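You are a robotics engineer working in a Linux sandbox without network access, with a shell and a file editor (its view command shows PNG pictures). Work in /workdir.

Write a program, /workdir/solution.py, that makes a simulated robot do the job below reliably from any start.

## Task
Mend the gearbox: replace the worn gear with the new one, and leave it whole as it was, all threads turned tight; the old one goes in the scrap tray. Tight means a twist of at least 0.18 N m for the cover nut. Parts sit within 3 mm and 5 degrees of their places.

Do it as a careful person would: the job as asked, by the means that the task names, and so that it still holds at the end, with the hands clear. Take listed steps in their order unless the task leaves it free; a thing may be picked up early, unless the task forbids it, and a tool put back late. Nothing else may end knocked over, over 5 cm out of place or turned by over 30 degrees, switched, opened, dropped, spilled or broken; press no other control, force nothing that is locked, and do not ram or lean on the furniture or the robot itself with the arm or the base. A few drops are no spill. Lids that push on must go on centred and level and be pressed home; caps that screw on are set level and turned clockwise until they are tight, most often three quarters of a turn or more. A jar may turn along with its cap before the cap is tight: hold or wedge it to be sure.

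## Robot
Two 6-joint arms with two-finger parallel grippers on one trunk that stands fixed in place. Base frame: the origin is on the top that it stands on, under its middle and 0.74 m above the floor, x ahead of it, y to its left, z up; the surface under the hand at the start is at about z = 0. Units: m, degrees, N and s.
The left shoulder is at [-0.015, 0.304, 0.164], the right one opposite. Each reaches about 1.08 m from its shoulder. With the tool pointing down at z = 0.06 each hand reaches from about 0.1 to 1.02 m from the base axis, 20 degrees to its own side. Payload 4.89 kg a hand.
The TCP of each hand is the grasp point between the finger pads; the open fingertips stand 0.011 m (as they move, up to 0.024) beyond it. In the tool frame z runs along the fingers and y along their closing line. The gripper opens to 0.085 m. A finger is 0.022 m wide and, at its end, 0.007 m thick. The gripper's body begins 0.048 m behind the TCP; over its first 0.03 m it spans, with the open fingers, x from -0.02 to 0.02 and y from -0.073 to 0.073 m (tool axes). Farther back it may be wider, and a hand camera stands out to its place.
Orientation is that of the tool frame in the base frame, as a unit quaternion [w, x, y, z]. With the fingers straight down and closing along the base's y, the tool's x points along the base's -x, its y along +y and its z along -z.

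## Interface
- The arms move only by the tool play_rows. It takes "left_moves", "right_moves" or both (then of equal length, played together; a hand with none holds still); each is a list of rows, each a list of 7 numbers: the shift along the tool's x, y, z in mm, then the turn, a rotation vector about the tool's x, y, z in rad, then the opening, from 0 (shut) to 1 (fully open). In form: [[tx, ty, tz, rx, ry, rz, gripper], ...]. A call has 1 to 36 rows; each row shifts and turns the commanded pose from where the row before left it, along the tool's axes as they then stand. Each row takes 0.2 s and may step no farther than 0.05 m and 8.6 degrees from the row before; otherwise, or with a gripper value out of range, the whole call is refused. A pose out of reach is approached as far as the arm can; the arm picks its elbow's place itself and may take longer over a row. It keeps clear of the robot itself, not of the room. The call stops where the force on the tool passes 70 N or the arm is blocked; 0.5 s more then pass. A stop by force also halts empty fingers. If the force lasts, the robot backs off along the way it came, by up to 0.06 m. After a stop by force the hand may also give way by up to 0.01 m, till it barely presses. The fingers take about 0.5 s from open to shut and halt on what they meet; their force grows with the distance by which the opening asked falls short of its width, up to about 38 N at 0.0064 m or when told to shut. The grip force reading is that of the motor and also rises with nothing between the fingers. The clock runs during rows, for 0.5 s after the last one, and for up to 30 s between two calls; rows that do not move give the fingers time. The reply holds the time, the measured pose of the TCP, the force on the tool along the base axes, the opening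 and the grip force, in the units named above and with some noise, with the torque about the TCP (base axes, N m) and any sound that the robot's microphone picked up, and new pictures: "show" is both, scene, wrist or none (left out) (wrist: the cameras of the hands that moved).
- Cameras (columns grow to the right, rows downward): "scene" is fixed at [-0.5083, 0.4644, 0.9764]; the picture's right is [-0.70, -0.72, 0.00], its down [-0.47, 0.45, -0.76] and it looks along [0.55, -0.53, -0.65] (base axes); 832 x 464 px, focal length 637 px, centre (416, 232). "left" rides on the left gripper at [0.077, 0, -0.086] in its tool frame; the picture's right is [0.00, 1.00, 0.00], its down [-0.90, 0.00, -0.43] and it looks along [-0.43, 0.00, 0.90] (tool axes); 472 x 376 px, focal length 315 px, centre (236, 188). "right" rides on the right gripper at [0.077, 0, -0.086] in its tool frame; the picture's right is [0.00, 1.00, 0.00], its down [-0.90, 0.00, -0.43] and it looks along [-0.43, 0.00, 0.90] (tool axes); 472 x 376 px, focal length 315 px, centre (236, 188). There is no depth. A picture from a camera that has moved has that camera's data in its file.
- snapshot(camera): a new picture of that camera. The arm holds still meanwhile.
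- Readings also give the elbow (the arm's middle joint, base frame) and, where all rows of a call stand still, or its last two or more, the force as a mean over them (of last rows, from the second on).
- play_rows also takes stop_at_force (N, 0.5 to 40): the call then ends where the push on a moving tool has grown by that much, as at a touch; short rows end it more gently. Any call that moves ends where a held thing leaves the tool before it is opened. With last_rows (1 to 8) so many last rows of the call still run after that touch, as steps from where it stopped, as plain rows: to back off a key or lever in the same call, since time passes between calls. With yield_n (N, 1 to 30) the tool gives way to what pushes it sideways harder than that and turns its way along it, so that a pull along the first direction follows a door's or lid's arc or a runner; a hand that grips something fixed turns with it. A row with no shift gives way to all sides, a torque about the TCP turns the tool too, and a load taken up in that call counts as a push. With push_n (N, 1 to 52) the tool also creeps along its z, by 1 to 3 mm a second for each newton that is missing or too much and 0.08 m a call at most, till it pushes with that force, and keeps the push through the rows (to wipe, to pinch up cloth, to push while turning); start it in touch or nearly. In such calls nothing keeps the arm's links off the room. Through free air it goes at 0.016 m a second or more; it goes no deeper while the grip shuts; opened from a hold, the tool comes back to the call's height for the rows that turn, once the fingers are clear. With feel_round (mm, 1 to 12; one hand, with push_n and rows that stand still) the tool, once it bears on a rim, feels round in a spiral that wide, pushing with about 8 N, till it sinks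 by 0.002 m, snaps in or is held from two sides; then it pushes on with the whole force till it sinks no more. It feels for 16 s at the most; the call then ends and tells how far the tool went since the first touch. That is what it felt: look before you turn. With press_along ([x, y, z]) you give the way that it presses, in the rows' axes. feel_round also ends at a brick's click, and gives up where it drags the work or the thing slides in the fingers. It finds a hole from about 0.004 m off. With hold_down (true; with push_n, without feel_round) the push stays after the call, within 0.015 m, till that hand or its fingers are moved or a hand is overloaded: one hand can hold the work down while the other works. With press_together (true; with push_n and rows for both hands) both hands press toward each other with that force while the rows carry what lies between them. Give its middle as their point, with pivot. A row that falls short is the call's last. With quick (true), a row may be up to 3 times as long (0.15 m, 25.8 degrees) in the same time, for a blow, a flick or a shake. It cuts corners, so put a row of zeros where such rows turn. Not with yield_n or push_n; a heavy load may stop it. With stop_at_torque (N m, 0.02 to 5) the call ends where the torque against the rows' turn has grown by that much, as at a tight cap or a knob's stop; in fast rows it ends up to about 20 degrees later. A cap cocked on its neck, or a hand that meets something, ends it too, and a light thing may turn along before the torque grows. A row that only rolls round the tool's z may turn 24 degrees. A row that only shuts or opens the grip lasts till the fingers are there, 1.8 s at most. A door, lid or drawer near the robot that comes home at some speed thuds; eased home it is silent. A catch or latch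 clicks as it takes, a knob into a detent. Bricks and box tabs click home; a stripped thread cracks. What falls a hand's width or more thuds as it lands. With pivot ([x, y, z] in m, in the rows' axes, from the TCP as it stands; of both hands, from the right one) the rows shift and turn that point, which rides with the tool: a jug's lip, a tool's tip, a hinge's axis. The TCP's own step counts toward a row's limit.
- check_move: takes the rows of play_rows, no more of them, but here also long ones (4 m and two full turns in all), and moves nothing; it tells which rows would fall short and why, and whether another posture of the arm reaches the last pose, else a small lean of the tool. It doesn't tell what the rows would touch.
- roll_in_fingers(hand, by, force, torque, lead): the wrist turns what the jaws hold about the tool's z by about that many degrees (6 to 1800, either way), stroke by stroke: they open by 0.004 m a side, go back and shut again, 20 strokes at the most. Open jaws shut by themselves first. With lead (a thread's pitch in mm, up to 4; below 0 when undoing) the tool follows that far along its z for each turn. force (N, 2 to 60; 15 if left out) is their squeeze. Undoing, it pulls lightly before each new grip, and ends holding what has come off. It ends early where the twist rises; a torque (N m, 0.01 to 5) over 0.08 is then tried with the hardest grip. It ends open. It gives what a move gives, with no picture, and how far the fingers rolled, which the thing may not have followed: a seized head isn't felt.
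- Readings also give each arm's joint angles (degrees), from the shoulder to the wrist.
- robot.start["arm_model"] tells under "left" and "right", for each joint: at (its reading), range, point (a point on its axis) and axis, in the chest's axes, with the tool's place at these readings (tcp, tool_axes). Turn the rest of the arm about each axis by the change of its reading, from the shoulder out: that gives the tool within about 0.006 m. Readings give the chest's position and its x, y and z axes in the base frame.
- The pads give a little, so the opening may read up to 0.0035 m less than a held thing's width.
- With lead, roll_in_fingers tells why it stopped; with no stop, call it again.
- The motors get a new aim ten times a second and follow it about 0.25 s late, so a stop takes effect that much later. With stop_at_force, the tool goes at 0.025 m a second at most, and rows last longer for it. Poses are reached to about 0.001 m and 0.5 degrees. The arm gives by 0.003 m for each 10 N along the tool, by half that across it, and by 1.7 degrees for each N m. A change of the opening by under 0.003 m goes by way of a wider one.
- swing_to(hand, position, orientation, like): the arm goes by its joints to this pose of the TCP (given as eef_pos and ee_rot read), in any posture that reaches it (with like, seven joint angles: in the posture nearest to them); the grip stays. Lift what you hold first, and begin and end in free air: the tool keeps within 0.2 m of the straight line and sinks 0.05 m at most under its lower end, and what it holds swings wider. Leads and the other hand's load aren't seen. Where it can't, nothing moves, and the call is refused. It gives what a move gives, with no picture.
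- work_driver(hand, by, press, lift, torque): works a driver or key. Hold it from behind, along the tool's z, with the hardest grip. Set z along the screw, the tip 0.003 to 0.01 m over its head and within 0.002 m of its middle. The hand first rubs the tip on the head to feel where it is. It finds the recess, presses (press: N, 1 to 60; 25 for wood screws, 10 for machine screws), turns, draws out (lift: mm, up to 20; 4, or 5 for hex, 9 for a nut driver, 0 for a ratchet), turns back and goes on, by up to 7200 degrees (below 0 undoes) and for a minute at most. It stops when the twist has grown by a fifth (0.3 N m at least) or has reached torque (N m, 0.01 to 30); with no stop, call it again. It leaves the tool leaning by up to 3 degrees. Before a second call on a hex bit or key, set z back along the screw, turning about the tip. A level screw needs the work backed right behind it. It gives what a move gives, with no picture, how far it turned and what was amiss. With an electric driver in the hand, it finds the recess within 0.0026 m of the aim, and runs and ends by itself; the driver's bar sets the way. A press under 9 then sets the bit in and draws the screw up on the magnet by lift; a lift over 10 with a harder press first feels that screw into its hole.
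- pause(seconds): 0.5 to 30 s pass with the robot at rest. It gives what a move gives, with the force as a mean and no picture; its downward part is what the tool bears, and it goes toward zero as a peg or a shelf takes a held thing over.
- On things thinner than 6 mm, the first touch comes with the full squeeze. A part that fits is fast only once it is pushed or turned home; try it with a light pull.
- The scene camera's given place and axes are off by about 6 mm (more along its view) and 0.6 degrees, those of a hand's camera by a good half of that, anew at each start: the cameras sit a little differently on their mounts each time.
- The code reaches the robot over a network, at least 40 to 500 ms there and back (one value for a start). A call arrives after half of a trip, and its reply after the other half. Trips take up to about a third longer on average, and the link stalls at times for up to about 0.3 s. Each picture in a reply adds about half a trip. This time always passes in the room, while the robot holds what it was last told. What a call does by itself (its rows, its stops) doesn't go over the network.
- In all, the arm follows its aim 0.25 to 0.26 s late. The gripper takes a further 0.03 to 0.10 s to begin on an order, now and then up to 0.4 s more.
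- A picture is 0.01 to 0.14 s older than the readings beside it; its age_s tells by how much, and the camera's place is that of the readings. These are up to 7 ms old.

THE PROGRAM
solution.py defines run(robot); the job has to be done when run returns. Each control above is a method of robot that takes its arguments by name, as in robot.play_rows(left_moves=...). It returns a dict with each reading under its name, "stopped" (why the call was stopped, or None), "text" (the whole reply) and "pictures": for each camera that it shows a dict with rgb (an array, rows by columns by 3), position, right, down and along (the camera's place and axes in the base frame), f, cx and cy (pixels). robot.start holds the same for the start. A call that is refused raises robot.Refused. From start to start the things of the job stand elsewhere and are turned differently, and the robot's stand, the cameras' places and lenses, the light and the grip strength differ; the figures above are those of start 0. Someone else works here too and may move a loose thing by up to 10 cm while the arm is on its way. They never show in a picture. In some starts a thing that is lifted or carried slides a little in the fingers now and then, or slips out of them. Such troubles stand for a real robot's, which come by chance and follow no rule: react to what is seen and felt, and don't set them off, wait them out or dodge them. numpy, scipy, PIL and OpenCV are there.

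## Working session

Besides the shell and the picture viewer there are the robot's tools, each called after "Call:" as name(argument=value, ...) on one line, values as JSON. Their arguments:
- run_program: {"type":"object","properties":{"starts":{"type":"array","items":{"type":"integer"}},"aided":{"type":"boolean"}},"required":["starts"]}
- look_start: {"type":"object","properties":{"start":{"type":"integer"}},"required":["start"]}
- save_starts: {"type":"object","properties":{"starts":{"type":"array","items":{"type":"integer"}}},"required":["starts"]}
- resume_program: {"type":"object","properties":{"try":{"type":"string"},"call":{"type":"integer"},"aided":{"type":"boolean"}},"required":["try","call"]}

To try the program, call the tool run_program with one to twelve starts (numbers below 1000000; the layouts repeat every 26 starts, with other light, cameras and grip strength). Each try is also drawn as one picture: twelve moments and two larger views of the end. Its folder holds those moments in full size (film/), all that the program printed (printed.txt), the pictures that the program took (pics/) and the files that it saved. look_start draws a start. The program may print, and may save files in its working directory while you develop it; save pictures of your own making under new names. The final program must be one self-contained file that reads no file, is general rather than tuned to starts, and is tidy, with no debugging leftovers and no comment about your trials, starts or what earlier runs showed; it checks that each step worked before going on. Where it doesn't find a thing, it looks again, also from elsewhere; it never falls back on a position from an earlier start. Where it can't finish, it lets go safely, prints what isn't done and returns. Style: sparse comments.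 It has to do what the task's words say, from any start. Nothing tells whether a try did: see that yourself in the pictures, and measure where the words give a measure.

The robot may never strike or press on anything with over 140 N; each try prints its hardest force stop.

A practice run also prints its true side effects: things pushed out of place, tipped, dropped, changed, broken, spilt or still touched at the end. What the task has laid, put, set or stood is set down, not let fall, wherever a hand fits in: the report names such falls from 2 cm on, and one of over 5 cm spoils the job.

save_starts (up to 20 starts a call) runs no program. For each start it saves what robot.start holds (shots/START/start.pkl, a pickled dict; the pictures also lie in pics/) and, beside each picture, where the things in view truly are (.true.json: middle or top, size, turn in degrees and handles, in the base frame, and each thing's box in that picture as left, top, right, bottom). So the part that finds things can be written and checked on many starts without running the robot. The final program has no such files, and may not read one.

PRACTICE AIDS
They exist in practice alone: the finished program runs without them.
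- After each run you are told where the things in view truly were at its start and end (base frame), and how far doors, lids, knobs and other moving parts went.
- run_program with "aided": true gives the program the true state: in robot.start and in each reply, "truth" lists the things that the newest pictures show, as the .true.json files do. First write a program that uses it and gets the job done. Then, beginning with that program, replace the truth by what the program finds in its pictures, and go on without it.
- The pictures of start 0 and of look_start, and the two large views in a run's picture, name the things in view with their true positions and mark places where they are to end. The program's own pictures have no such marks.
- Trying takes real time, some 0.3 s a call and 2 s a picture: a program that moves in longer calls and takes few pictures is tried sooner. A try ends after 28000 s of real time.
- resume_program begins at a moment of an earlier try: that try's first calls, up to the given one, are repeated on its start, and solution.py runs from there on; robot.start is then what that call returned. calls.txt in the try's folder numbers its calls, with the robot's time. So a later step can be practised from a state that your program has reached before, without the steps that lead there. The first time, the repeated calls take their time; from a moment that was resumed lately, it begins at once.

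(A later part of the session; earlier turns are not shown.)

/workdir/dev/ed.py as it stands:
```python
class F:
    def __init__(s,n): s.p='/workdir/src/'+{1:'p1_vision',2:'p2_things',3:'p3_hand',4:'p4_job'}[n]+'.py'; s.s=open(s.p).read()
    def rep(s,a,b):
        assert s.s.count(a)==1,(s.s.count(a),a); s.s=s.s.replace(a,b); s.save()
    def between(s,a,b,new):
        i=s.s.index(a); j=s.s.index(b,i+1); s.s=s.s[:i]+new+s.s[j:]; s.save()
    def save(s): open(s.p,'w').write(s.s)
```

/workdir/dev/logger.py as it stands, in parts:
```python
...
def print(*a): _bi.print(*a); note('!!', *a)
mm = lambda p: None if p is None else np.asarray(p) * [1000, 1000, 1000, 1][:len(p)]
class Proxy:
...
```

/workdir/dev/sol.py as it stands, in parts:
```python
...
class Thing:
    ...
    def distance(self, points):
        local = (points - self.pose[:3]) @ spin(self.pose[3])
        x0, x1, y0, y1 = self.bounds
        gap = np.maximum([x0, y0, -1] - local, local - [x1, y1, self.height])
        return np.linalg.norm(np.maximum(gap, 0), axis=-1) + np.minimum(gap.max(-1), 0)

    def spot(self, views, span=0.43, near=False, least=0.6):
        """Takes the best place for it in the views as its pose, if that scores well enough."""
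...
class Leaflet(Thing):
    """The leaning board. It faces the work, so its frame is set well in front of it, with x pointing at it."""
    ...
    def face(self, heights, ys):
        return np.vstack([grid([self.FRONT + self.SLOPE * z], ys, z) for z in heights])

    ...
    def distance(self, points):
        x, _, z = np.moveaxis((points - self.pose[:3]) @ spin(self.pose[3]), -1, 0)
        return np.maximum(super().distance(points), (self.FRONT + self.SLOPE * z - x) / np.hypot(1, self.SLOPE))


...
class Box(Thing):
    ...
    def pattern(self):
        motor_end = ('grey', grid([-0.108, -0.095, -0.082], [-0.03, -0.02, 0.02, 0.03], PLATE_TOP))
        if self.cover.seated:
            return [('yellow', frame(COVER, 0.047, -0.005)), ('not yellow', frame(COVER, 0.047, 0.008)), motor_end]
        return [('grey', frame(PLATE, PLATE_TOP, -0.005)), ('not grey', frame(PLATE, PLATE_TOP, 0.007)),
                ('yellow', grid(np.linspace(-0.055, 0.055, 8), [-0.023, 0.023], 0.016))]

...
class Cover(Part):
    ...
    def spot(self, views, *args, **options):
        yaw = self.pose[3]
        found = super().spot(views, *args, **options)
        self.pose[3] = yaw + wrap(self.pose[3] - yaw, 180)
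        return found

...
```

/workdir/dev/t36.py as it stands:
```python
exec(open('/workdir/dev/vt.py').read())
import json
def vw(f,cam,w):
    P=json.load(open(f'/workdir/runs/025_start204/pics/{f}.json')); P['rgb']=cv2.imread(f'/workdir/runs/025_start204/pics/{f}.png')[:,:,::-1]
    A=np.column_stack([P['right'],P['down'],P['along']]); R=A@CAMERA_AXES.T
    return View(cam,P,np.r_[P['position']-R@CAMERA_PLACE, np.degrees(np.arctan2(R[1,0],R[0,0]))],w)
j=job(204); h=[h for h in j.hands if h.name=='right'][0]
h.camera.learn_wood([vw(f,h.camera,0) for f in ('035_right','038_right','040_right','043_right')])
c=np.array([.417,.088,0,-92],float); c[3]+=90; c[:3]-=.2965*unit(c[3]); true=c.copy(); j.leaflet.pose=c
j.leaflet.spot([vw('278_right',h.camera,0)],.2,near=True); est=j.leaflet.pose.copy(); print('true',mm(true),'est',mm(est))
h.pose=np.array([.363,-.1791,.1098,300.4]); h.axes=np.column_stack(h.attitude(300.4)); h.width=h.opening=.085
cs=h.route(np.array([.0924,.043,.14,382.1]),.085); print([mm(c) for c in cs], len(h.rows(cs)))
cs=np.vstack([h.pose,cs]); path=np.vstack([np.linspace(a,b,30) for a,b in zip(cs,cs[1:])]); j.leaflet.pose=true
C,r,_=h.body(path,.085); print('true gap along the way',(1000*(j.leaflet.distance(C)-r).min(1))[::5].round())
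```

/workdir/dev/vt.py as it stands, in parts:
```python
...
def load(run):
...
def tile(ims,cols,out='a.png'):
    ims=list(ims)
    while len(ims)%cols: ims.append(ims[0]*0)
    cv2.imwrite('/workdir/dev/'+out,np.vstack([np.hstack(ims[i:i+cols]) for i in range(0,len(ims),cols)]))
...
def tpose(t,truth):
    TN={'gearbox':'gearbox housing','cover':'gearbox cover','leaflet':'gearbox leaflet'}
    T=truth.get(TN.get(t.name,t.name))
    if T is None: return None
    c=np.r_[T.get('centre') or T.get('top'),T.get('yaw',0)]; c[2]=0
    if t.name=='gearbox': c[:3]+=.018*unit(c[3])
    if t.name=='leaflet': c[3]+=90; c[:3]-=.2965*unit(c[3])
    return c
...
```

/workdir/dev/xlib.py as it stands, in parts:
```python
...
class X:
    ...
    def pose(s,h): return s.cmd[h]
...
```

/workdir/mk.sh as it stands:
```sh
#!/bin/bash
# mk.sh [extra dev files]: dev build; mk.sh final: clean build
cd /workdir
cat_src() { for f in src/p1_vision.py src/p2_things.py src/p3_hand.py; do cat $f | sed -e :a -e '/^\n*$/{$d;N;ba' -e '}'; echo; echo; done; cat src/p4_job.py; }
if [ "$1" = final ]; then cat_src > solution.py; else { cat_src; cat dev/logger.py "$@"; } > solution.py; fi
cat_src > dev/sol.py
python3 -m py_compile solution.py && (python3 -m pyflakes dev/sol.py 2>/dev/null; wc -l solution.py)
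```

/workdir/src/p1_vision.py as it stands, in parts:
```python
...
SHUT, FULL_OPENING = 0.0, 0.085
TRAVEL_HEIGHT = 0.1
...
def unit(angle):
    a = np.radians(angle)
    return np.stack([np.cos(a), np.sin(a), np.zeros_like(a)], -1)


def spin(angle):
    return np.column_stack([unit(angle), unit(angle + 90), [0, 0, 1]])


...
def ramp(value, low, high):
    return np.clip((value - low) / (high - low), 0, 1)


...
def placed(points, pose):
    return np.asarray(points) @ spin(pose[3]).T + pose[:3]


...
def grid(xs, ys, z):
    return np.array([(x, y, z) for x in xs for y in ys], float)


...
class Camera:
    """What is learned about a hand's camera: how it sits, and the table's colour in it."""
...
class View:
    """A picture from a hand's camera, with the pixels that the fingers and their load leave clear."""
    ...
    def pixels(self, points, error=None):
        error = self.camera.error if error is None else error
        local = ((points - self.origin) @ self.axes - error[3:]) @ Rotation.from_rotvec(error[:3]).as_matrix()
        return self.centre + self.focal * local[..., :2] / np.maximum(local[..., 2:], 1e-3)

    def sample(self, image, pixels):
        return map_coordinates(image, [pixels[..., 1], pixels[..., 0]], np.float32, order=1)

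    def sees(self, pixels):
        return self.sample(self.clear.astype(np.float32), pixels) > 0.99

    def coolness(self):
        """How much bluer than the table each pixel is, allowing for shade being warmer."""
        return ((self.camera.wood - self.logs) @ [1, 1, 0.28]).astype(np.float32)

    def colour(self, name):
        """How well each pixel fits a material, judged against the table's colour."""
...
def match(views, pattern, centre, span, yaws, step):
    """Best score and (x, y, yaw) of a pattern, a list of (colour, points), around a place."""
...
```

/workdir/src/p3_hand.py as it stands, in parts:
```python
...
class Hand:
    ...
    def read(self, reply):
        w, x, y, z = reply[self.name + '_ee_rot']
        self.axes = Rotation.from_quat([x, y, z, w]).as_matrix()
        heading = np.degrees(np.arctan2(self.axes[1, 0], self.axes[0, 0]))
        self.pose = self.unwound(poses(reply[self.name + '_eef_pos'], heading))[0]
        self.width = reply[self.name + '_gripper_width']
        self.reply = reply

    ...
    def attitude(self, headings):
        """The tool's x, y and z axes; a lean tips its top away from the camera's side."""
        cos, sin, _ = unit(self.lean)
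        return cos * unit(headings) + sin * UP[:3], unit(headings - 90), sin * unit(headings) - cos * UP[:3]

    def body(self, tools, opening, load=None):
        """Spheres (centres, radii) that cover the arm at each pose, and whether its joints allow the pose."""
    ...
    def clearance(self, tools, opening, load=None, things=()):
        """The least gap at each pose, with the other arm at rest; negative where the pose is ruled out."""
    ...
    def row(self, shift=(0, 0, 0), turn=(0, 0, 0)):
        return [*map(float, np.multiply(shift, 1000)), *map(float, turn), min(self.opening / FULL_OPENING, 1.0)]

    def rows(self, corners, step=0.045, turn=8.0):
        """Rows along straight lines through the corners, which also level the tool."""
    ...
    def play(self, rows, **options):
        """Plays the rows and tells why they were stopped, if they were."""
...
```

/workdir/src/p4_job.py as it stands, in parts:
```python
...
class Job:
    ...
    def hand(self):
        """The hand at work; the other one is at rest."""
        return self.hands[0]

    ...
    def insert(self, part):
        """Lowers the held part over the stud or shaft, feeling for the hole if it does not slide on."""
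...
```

View /workdir/dev/a.png

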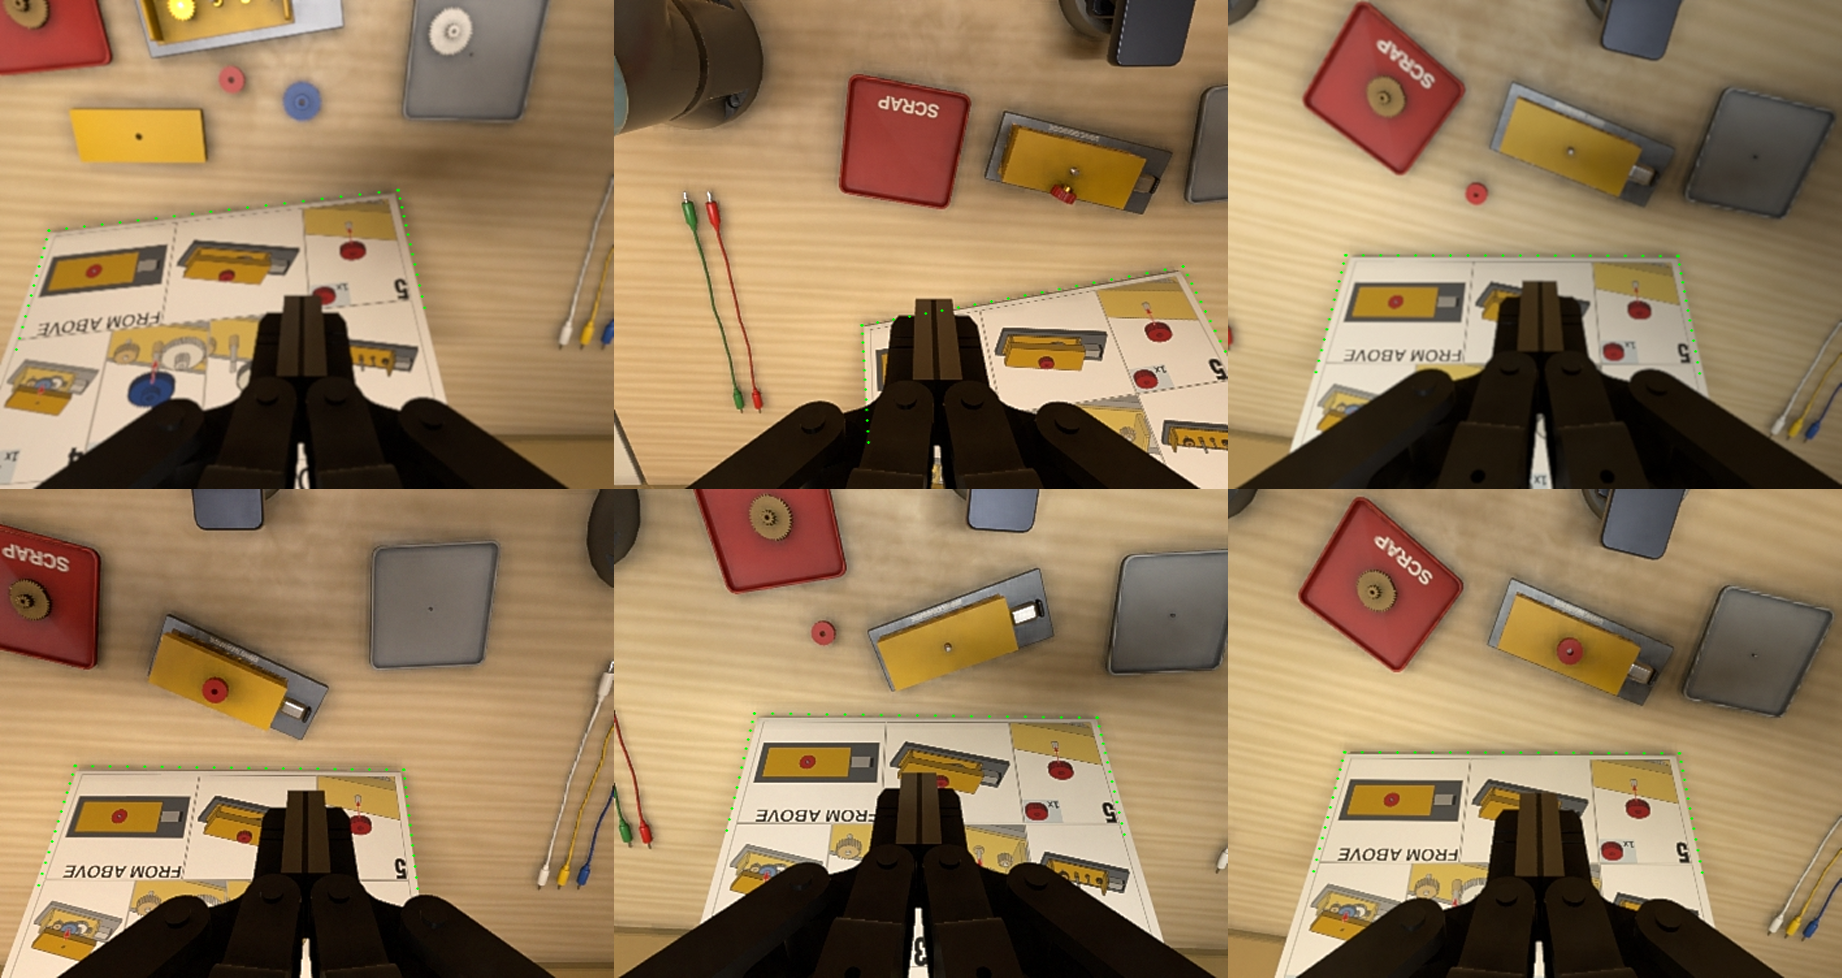

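```bash
cd /workdir && cat > dev/t40.py <<'E'
exec(open('/workdir/dev/vt.py').read())
S=[]
for r,T,dv in pickle.load(open('/tmp/leaf.pkl','rb')):
    v=View.__new__(View); vars(v).update(dv); c=Camera(); vars(c).update(dv['camera']); v.camera=c; S.append((r,T,v))
rng=np.random.default_rng(0)
def errs(p,T):
    return np.concatenate([1000*(spin(T[3]).T@(placed([.2,s*.21,0],p)-placed([.2,s*.21,0],T)))[:2] for s in (-1,1)])
def border(L,g,hs):
    return np.vstack([L.face(hs,[-.21-g,.21+g]), L.face([0],np.linspace(-.2,.2,15))+[-g,0,max(-g,0)/L.SLOPE]])
R={}
for r,T,v in S:
    L=Leaflet(); L.pose=T+np.r_[rng.normal(0,.01,2),0,rng.uniform(-3,3)]
    if not L.spot([v],.2,near=True): print('miss',r); continue
    R.setdefault('old',[]).append(errs(L.pose,T))
    for g in (.004,.006,.008):
      for inner in ('grey','not wood'):
        hs=np.linspace(.01,.08,8); t0=time.time()
        pat=[('wood',border(L,g,hs)),(inner,border(L,-g,hs))]
        front=placed([.2,0,0],L.pose)
        pat=[(c,p-[.2,0,0]) for c,p in pat]
        sc,(x,y,yaw)=match([v],pat,front,.03,L.pose[3]+np.arange(-6,6.1,1),.002)
        p=np.r_[np.array([x,y,0])-.2*unit(yaw),yaw]
        R.setdefault((g,inner),[]).append(np.r_[errs(p,T),sc*100,100*(time.time()-t0)])
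for k,e in R.items():
    e=np.array(e); print(k,'mean',e.mean(0),'min',e.min(0),'max',e.max(0))
E
python3 dev/t40.py
```

```text
old mean [0.5 1.3 4.9 0.5] min [-62.1 -61.7 -35.3 -88.7] max [14.2 42.8 86.  42.2]
(0.004, 'grey') mean [ 0.9  1.1  1.6  0.8 76.5 27.3] min [-57.5 -52.5 -14.4 -66.1  50.3  22. ] max [10.9 14.7 52.  14.5 92.3 37.3]
(0.004, 'not wood') mean [-0.  -0.8 11.5 -1.4 79.1 27.4] min [-27.6 -78.6 -14.4 -92.2  59.5  22. ] max [55.8 20.9 78.6 20.8 91.8 38.3]
(0.006, 'grey') mean [-2.4  1.  -2.3  0.6 79.4 27.7] min [-61.1 -51.5 -18.4 -67.1  50.8  22.6] max [10.4 15.  52.2 14.2 98.1 40.1]
(0.006, 'not wood') mean [-0.2 -1.6  9.8 -2.  82.8 27.3] min [-27.  -82.5  -9.7 -96.2  62.5  22.7] max [32.8 21.5 79.2 19.6 98.  34.8]
(0.008, 'grey') mean [-4.4  2.3 -3.7  1.9 80.3 27.4] min [-53.3 -53.9 -22.  -67.5  52.2  22.5] max [11.3 49.2 52.9 47.1 99.7 32.6]
(0.008, 'not wood') mean [ 0.7  1.  10.6  0.4 87.4 27.6] min [-58.2 -55.3 -12.6 -84.9  63.6  22.5] max [32.8 23.5 96.8 21.5 99.8 34.9]
```

```bash
cd /workdir && cat >> dev/t40.py <<'E'
O=np.array(R['old']); N=np.array(R[(.006,'grey')])
bad=[i for i in range(len(O)) if np.abs(O[i]).max()>17 or np.abs(N[i,:4]).max()>12]
ims=[]
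for i in bad:
    r,T,v=S[i]; print(r,v.n,O[i],N[i],v.camera.wood*100)
    if len(ims)<12: ims+=[img(v),(255*np.dstack([v.colour('grey'),v.colour('wood'),v.colour('yellow')])).astype('u1')]
tile(ims,4)
E
python3 dev/t40.py | tail -n +8
```

```text
020_start78 199 [ 3.7 -2.8  1.9 -2.8] [  6.2 -12.7  -3.  -12.8  69.4  30.5] [ 19.5  30.5 470.2]
020_start78 205 [-37.7  24.9  31.7  19.1] [-4.7 15.  21.1 14.2 69.3 29.1] [ 19.5  30.5 470.2]
020_start79 195 [ 6.1 -3.2  5.9 -3.2] [-6.   5.9 23.1  4.9 80.2 36.2] [ 18.9  34.5 461.6]
020_start80 372 [-0.3  5.4 19.8  5. ] [-3.9  4.2 -5.7  4.2 74.9 32. ] [ 12.7  26.9 496.6]
020_start86 151 [-25.3  19.4  26.9  16.1] [-8.7  2.5 -0.3  2.5 77.8 33.3] [ 19.6  32.3 486.2]
020_start90 247 [-62.1 -61.7  86.  -88.7] [-61.1 -51.5  52.2 -67.1  59.5  29. ] [ 19.2  34.3 475.7]
020_start92 275 [-17.2  15.8  24.4  13.7] [-2.4  2.2 -4.7  2.2 76.5 31.1] [ 19.3  31.1 487.8]
022_start100 308 [-3.1  5.  20.8  4.3] [-9.3  0.5  7.3  0.1 80.2 29.2] [ 18.   32.4 478.4]
022_start95 17 [  3.7 -13.6  -1.3 -13.6] [ 10.4 -23.7  42.  -24.9  62.9  26.4] [ 19.6  30.8 482.8]
023_start103 279 [-0.5 13.1 -2.4 13.1] [ -1.8  10.9 -18.4  10.6  86.   35.7] [ 20.8  35.9 482.8]
023_start103 302 [ -0.2   4.8 -14.7   4.6] [  4.6  10.9 -17.3  10.3  86.   29.7] [ 20.8  35.9 482.8]
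023_start104 11 [-3.8 -1.7 -7.3 -1.7] [ -1.1 -12.1  -4.5 -12.2  96.5  29.9] [ 16.   33.7 496.7]
023_start107 267 [-23.4  21.2  27.3  18.1] [-7.1  2.7 -0.3  2.6 79.9 31.6] [ 21.1  30.1 489.8]
023_start107 292 [-18.6  15.2  17.3  13.6] [-2.3 -0.  -3.  -0.  85.1 29.6] [ 21.1  30.1 489.8]
023_start112 289 [ 11.2  11.1 -35.3   8.5] [ 8.7 -0.8 -8.7 -1.1 81.1 32.9] [ 15.3  29.6 493.1]
023_start112 311 [  6.9  42.8 -16.2  42.2] [ 1.6 13.5 -6.9 13.4 79.5 28.7] [ 15.3  29.6 493.1]
```

View /workdir/dev/a.png

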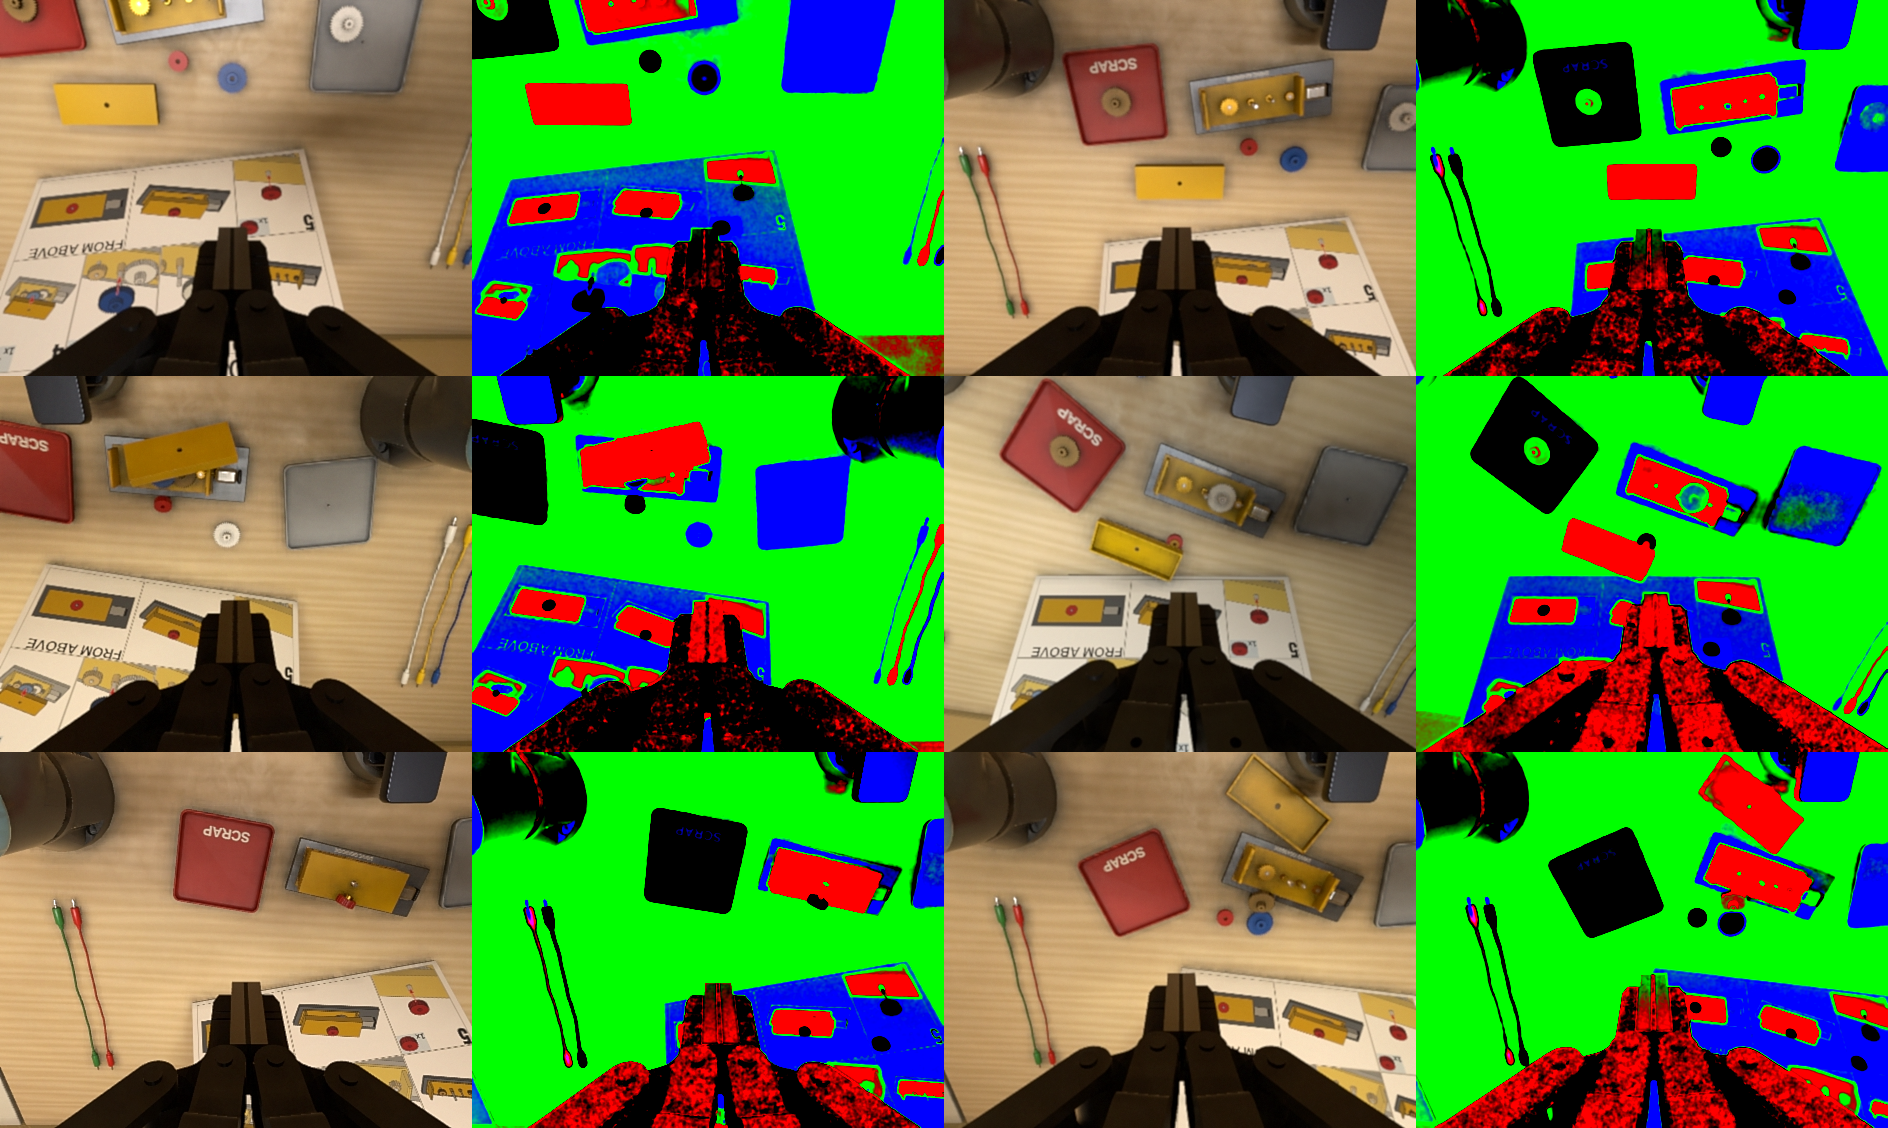

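```bash
cd /workdir && cat > dev/t41.py <<'E'
exec(open('/workdir/dev/vt.py').read())
S=[]
for r,T,dv in pickle.load(open('/tmp/leaf.pkl','rb')):
    v=View.__new__(View); vars(v).update(dv); c=Camera(); vars(c).update(dv['camera']); v.camera=c; S.append((r,T,v))
def border(L,g,hs):
    return np.vstack([L.face(hs,[-.21-g,.21+g]), L.face([0],np.linspace(-.2,.2,15))+[-g,0,max(-g,0)/L.SLOPE]])
L=Leaflet(); hs=np.linspace(.01,.08,8)
for name,fn in (('cool',lambda v:v.coolness()),('rg+gb',lambda v:((v.camera.wood-v.logs)@[1,1,0])),('gb',lambda v:((v.camera.wood-v.logs)@[0,1,0]))):
  print(name)
  for g in (-.012,-.008,-.004,0,.004,.008,.012):
    F,Sd=[],[]
    for r,T,v in S:
        px=v.pixels(placed(border(L,g,hs),T)); s=v.sees(px); c=v.sample(fn(v),px)
        if s[16:].sum()>3: F.append(np.median(c[16:][s[16:]]))
        if s[:16].sum()>3: Sd.append(np.median(c[:16][s[:16]]))
    print(' ',g,'front',100*np.percentile(F,[0,10,50,90,100]),'sides',100*np.percentile(Sd,[0,10,50,90,100]))
E
python3 dev/t41.py
```

```text
cool
  -0.012 front [-9.8 10.  15.8 17.8 19.2] sides [-39.5  -4.3  15.6  18.5  21.9]
  -0.008 front [-3.8 11.2 17.  18.9 20.4] sides [-41.5   9.   16.1  18.7  24.9]
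  -0.004 front [-4.  14.6 18.7 21.4 23. ] sides [-5.2 10.5 16.  18.6 26.3]
  0 front [ 2.5  4.9  9.2 17.5 21. ] sides [-5.3  6.9 15.  17.1 19.6]
  0.004 front [-0.   1.6  4.4  9.1 18. ] sides [-5.2  0.6  8.  13.  18.7]
  0.008 front [-1.7 -0.5  2.1  5.7 10. ] sides [-5.5 -3.4 -0.4  8.2 18.6]
  0.012 front [-3.9 -2.3  0.4  3.   6.8] sides [-6.7 -5.1 -2.9  0.7 14.2]
rg+gb
  -0.012 front [-12.8  14.3  23.   25.1  26.8] sides [-38.3   0.4  22.7  24.3  26. ]
  -0.008 front [-0.9 15.9 23.1 25.1 26.6] sides [-40.   11.4  22.9  24.3  26.9]
  -0.004 front [-2.8 17.6 22.8 24.4 26.3] sides [-1.8 19.1 22.9 24.7 27.5]
  0 front [ 2.1  3.3  5.9 17.7 25. ] sides [-2.  12.4 21.4 23.6 27.1]
  0.004 front [ 0.   1.8  3.9  5.9 21.5] sides [-1.1  2.6 11.7 16.2 26.3]
  0.008 front [0.4 1.4 2.8 4.1 6.2] sides [-3.2 -0.5  1.6 10.6 25.8]
  0.012 front [-1.2  0.2  2.   3.4  4.9] sides [-3.5 -1.8 -0.5  4.3 21.7]
gb
  -0.012 front [-12.9   9.2  15.5  16.9  18. ] sides [-36.   -3.2  15.2  16.5  17.4]
  -0.008 front [-3.3  9.8 15.3 16.7 17.9] sides [-38.1   6.5  15.4  16.2  17.7]
  -0.004 front [-4.9 11.5 15.  16.  18. ] sides [-2.8 13.  15.3 16.4 18. ]
  0 front [ 1.3  1.9  3.8 11.7 17.2] sides [-2.3  8.1 14.2 15.6 18.5]
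  0.004 front [-0.2  0.7  2.1  3.4 14.9] sides [-1.8  0.8  7.7 10.5 17.9]
  0.008 front [-0.6  0.3  1.3  2.3  3.9] sides [-3.3 -1.   0.5  6.6 17.7]
  0.012 front [-1.4 -0.4  0.6  1.5  3. ] sides [-3.3 -2.1 -1.1  1.9 14.8]
```

```bash
cd /workdir && cat > dev/t40.py <<'E'
exec(open('/workdir/dev/vt.py').read())
S=[]
for r,T,dv in pickle.load(open('/tmp/leaf.pkl','rb')):
    v=View.__new__(View); vars(v).update(dv); c=Camera(); vars(c).update(dv['camera']); v.camera=c; S.append((r,T,v))
_c=View.colour
View.colour=lambda s,n: ramp(s.coolness(),.06,.13) if n=='paper' else _c(s,n)
rng=np.random.default_rng(0)
def errs(p,T):
    return np.concatenate([1000*(spin(T[3]).T@(placed([.2,s*.21,0],p)-placed([.2,s*.21,0],T)))[:2] for s in (-1,1)])
def border(L,g,hs):
    return np.vstack([L.face(hs,[-.215-g,.215+g]), L.face([0],np.linspace(-.2,.2,15))+[-g,0,0]])
R={}
for r,T,v in S:
    gl=abs(v.origin[1])<.1
    p0=T+np.r_[rng.normal(0,.01,2),0,rng.uniform(-3,3)]
    for var in ('old','paper'):
        L=Leaflet(); L.pose=p0.copy(); hs=np.linspace(.01,.08,8)
        if var=='paper': L.pattern=[('not paper',border(L,.008,hs)),('paper',border(L,-.008,hs)),L.pattern[-1]]
        if not L.spot([v],.2,near=True): print('miss',var,r); continue
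        R.setdefault(var,[]).append(np.r_[errs(L.pose,T),L.score*100,gl])
        for g in (.004,.006):
            pat=[('not paper',border(L,g,hs)),('paper',border(L,-g,hs))]
            front=placed([.2,0,0],L.pose)
            pat=[(c,p-[.2,0,0]) for c,p in pat]
            sc,(x,y,yaw)=match([v],pat,front,.03,L.pose[3]+np.arange(-6,6.1,1),.002)
            p=np.r_[np.array([x,y,0])-.2*unit(yaw),yaw]
            R.setdefault((var,g),[]).append(np.r_[errs(p,T),sc*100,gl])
for k,e in R.items():
    e=np.array(e); m=np.abs(e[:,:4]).max(1); print(k,'mean',e.mean(0)[:5],'glance',np.percentile(m[e[:,5]>0],[50,90,95,100]),'other',np.sort(m[e[:,5]==0]),'least score',e[:,4].min())
E
python3 dev/t40.py
```

```text
old mean [ 0.5  1.3  4.9  0.5 86.4] glance [10.  19.  24.8 42.8] other [ 6.1 10.8 16.7 26.9 37.7 88.7] least score 61.922943115234375
('old', 0.004) mean [-0.5  0.2  0.1 -0.1 89.3] glance [ 4.3 10.1 11.3 37.3] other [ 4.2  4.6  5.2 12.4 13.9 77.2] least score 56.02999496459961
('old', 0.006) mean [-0.5 -0.3 -1.6 -0.6 95.7] glance [ 5.1 10.4 11.5 17.5] other [ 3.4  5.   5.2 10.1 15.9 63.1] least score 58.28413391113281
paper mean [ 0.7  1.7 -2.4  1.6 94.1] glance [ 6.  10.7 13.6 14.7] other [ 2.6  3.5  5.5  7.3 10.4 14.5] least score 82.10844421386719
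('paper', 0.004) mean [ 1.   0.6 -1.2  0.6 90. ] glance [ 4.4  9.9 11.  43.3] other [ 4.2  4.5  4.6  4.8 12.4 25.4] least score 77.05470275878906
('paper', 0.006) mean [ 0.9 -0.  -2.7 -0.1 96.4] glance [ 4.9  9.5 11.1 17.2] other [ 1.8  3.4  5.   5.1 10.1 25.7] least score 80.78047180175781
```

```bash
cd /workdir && cat > dev/t42.py <<'E'
exec(open('/workdir/dev/vt.py').read())
import glob
from multiprocessing import Pool
_c=View.colour
View.colour=lambda s,n: ramp(s.coolness(),.06,.13) if n=='paper' else _c(s,n)
def errs(p,T):
    return np.concatenate([1000*(spin(T[3]).T@(placed([.2,s*.21,0],p)-placed([.2,s*.21,0],T)))[:2] for s in (-1,1)])
def border(L,g,hs):
    return np.vstack([L.face(hs,[-.215-g,.215+g]), L.face([0],np.linspace(-.2,.2,15))+[-g,0,0]])
def one(f):
    run=f.split('/')[-2]; d,V=load(run); L=Leaflet(); T=tpose(L,d['truth']); out=[]
    if T is None or len(d['states'])<3: return ''
    hs=[V[0].e['hand']]; hs.append('left' if hs[0]=='right' else 'right')
    for var in ('old','paper'):
        L=Leaflet(); H=np.linspace(.01,.08,4)
        if var=='paper': L.pattern=[('not paper',border(L,.007,H)),('paper',border(L,-.007,H)),L.pattern[-1]]
        for h in hs:
            vs=[v for v in V if v.e['hand']==h][:4]
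            ok=L.spot(vs,.25 if L.pose is None else .2,near=L.pose is not None)
            out.append('%3.0f(%.2f)'%(np.abs(errs(L.pose,T)).max(),L.score) if ok else '  -      ')
    return run+' yaw %4.0f '%T[3]+' '.join(out)
fs=sorted(glob.glob('/workdir/runs/02[0-3]*/log.pkl')+glob.glob('/workdir/runs/019*/log.pkl'))
with Pool(4) as p: print('\n'.join(x for x in p.map(one,fs) if x))
E
nproc; python3 dev/t42.py
```

```text
2
019_start31 yaw    3   3(0.90)  13(0.85)   3(0.82)  11(0.82)
019_start58 yaw  166   6(0.83)  14(0.68)   8(0.81)   8(0.82)
019_start59 yaw  181   7(0.78)  21(0.69)   7(0.81)   9(0.84)
019_start65 yaw  169  10(0.76)   5(0.83)   6(0.81)   6(0.84)
019_start71 yaw    6   3(0.87)   3(0.92)   4(0.86)   2(0.95)
019_start74 yaw   -2   9(0.89)   9(0.92)   9(0.85)   5(0.95)
019_start77 yaw   11  10(0.94)   6(0.94)   6(0.89)   4(0.85)
020_start78 yaw    7   5(0.98)   8(0.95)   5(0.87)   4(0.88)
020_start79 yaw  -10   7(0.88)   7(0.90)   4(0.86)   4(0.88)
020_start80 yaw   12   3(0.88)   8(0.89)   2(0.88)   5(0.88)
020_start81 yaw   -8   5(0.95)   8(0.96)   6(0.83)   9(0.91)
020_start86 yaw   12   6(0.95)   2(0.93)   2(0.92)   5(0.87)
020_start87 yaw   -6   3(0.84)   1(0.90)   1(0.90)   3(0.83)
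020_start89 yaw    5   6(0.94)   7(0.97)   5(0.87)   5(0.97)
020_start90 yaw   -8   7(0.90)   9(0.96)   6(0.84)   8(0.94)
020_start92 yaw   -4  10(0.88)  12(0.87)   8(0.86)  10(0.78)
021_start58 yaw  166  12(0.83)  14(0.68)   8(0.81)   8(0.82)
021_start78 yaw    7   5(0.98)   8(0.95)   5(0.87)   6(0.89)
021_start80 yaw   12   3(0.88)   8(0.89)   2(0.88)   4(0.91)
021_start82 yaw    5   8(0.92)   6(0.95)   5(0.88)   5(0.91)
021_start93 yaw    0   4(0.94)   5(0.94)   4(0.89)   4(0.90)
021_start94 yaw  -12   5(0.93)  10(0.93)   5(0.86)   8(0.87)
022_start100 yaw   -2   5(0.85)   6(0.89)   5(0.79)   7(0.89)
022_start101 yaw   -1   6(0.92)   8(0.96)   6(0.89)   4(0.95)
022_start82 yaw    5   8(0.92)   5(0.94)   5(0.88)   5(0.92)
022_start95 yaw    6   5(0.94)   5(0.97)   5(0.88)   1(0.95)
022_start96 yaw   -5   8(0.91)  12(0.86)   8(0.87)   8(0.83)
022_start97 yaw    6   4(0.84)   2(0.87)   1(0.74)   3(0.94)
022_start98 yaw   -9   2(0.85)   3(0.87)   2(0.87)   3(0.91)
022_start99 yaw    3   4(0.82)   1(0.88)   1(0.84)   3(0.94)
023_start102 yaw   17   6(0.86)   6(0.91)   4(0.83)   5(0.94)
023_start103 yaw   11   6(0.96)   6(0.96)   5(0.89)   4(0.95)
023_start104 yaw    7   5(0.95)   4(0.96)   6(0.84)   5(0.94)
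023_start105 yaw  -11   8(0.89)   6(0.89)   8(0.84)   5(0.82)
023_start106 yaw   12   3(0.88)   4(0.89)   3(0.83)   3(0.89)
023_start107 yaw   -8   5(0.93)  12(0.93)   8(0.83)  10(0.92)
023_start108 yaw    5   6(0.93)  12(0.97)   6(0.86)   5(0.92)
023_start109 yaw    3   1(0.96)   5(0.95)   1(0.86)   4(0.95)
023_start110 yaw  166   5(0.83)   7(0.74)   7(0.80)   4(0.87)
023_start111 yaw  181   7(0.78)   4(0.70)   4(0.80)   4(0.86)
023_start112 yaw   12   6(0.92)   4(0.90)   2(0.92)   1(0.97)
023_start117 yaw  169   6(0.83)   9(0.70)   8(0.79)   4(0.78)
```

```bash
cd /workdir && python3 - <<'E'
import sys; sys.path.insert(0,'dev')
from ed import F
f=F(1)
f.rep("""        cool = self.coolness()
""","""        cool = self.coolness()
        if name == 'paper':
            return ramp(cool, 0.06, 0.13)
""")
f=F(2)
f.between("        paper = [self.face(","    def face(","""        drawings = [self.face([0.018, 0.026], [0.13, 0.16, 0.19]), self.face([0.068], [-0.005, 0.04]),
                    self.face([0.048, 0.058], [-0.178, -0.165, -0.11])]
        self.pattern = [('not paper', self.border(0.007)), ('paper', self.border(-0.007)),
                        ('yellow', np.vstack(drawings))]

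    def border(self, grow):
        sides = self.face(np.linspace(0.01, 0.08, 6), [-0.215 - grow, 0.215 + grow])
        return np.vstack([sides, grid([self.FRONT - grow], np.linspace(-0.2, 0.2, 15), 0)])

""")
f=F(3)
f.between("        room = (np.min(gaps, 0) - radii).min(1)","    def room(","""        # The leaflet's place is rough, so a gap to it counts for less.
        leaflet = self.leaflet_gap(tools, opening, load)
        return np.where(allowed, np.min([(np.min(gaps, 0) - radii).min(1), leaflet, leaflet / 4], 0), -1.0)

    def leaflet_gap(self, tools, opening, load=None):
        if self.leaflet.pose is None:
            return np.ones(len(tools))
        centres, radii, _ = self.body(tools, opening, load)
        return (self.leaflet.distance(centres) - radii - 0.01 * (radii > 0.02))[:, 2:].min(1)

""")
f.between("    def route(","    # Moves",'''    def tightness(self, corners, opening):
        """By how much a way is narrower than its ends make it; infinite if it is blocked.

        The leaflet slides at a touch, so the way also has to lead away from it at once, and to it only at the last.
        """
        path = np.vstack([np.linspace(a, b, 2 + int(np.abs((b - a) / [0.012, 0.012, 0.012, 8]).max()))
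                          for a, b in zip(corners, corners[1:])])
        room = self.clearance(path, opening, self.load)
        if room[np.argmax(room > 0):].min() <= 0 or room.min() < min(room[0], 0) - 0.003:
            return np.inf
        gap = self.leaflet_gap(path, opening, self.load)
        swept = np.cumsum(np.linalg.norm(np.diff(path, axis=0, prepend=path[:1]) * [1, 1, 0, 0.001], axis=1))
        wanted = np.minimum(gap[0] + swept / 3, gap[-1] + (swept[-1] - swept) / 3)
        return max(min(room[0], room[-1], 0.01) - room.min(), (np.minimum(wanted, 0.035) - gap).max())

    def route(self, goal, opening):
        """Corners of a free way to the goal that passes over the low things, or None."""
        best, least = None, np.inf
        for height in (TRAVEL_HEIGHT, 0.14, 0.2, 0.27, 0.35):
            first, last = (np.r_[p[:2], max(p[2], height), p[3]] for p in (self.pose, goal))
            middle = (first + last) / 2
            detours = [[]] + [[np.r_[x, y, middle[2:]]] for y in (middle[1], 0) for x in (0.15, 0.22, 0.3)]
            detours += [[np.r_[x, first[1:]], np.r_[x, last[1:]]] for x in (0.15, 0.22)]
            if self.load:
                # A load is turned over the table rather than over the gearbox.
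                detours.insert(0, [np.r_[last[:3], first[3]] if goal[2] < 0.04 else np.r_[first[:3], last[3]]])
            for detour in detours:
                corners = np.array([self.pose, first, *detour, last, goal])
                if (tightness := self.tightness(corners, opening)) < 0.002:
                    return corners[1:]
                if tightness < least - 0.001:
                    best, least = corners[1:], tightness
        return best

''')
f=F(4)
f.rep("""        hand = self.hand
        if avoid is not None:
            costs =""","""        hand = self.hand
        costs = costs + 10 * ramp(hand.leaflet_gap(tools, FULL_OPENING), 0.035, 0.015)
        if avoid is not None:
            costs =""")
E
cat >> dev/logger.py <<'E'
_see = Proxy.see; FIRST = {}; TOLD = {}
def see(s, L):
    _see(s, L)
    for t in L.get('truth') or []:
        if 'leaflet' in t['name'] or 'spares' in t['name'] or 'scrap' in t['name']:
            c = np.array((t.get('centre') or t.get('top'))[:2]); c0 = FIRST.setdefault(t['name'], c)
            if np.hypot(*(c - c0)) > 0.005: print('MOVED', t['name'], 'by call', s.n, mm(c - c0)); FIRST[t['name']] = c
Proxy.see = see
E
./mk.sh && python3 dev/t36.py && python3 - <<'E'
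exec(open('/workdir/dev/t36.py').read().split("h.pose=np.array")[0])
h.pose=np.array([.363,-.1791,.1098,300.4]); h.axes=np.column_stack(h.attitude(300.4)); h.width=h.opening=.085
j.leaflet.pose=np.array([.1287,.1083,0,-2]); t0=time.time()
cs=h.route(np.array([.0924,.043,.14,382.1]),.085); print([mm(c) for c in cs], time.time()-t0)
for cs in (np.vstack([h.pose,cs]),np.array([h.pose,[.0924,.043,.14,382.1]])):
    path=np.vstack([np.linspace(a,b,30) for a,b in zip(cs,cs[1:])]); j.leaflet.pose=true
    C,r,_=h.body(path,.085); print('true gap',(1000*(j.leaflet.distance(C)-r).min(1)).min())
E
```

```text
1450 solution.py
true [120.7  98.3   0.   -2. ] est [120.7 102.3   0.   -2. ]
[array([ 363. , -179.1,  140. ,  300.4]), array([ 92.4,  43. , 140. , 382.1]), array([ 92.4,  43. , 140. , 382.1])] 12
true gap along the way [  4.   5.   5.   5.   5.   5.   5.  40.  85. 132. 172. 212. 236. 236. 236. 236. 236. 236.]
true [120.7  98.3   0.   -2. ] est [120.7 102.3   0.   -2. ]
[array([ 363. , -179.1,  140. ,  300.4]), array([ 92.4,  43. , 140. , 382.1]), array([ 92.4,  43. , 140. , 382.1])] 0.06181168556213379
true gap 4.102176559743702
true gap -4.242117923998631
```

```bash
cd /workdir && python3 - <<'E'
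import sys; sys.path.insert(0,'dev')
from ed import F
f=F(3)
f.rep("""            rise = self.rows(corners[:1], step) if corners[0, 2] > self.pose[2] else []
            self.opening = opening
            stop = self.play(rise + self.rows(corners, step)[len(rise):] + [self.row()], **options)
""","""            rise = self.rows(corners[:1], step) if corners[0, 2] > self.pose[2] else []
            self.opening, halt = opening, [self.row()] if rise else []
            stop = self.play(rise + halt + self.rows(corners, step)[len(rise):] + [self.row()], **options)
""")
E
./mk.sh; cp -r src dev/src_027
```

```text
1450 solution.py
```

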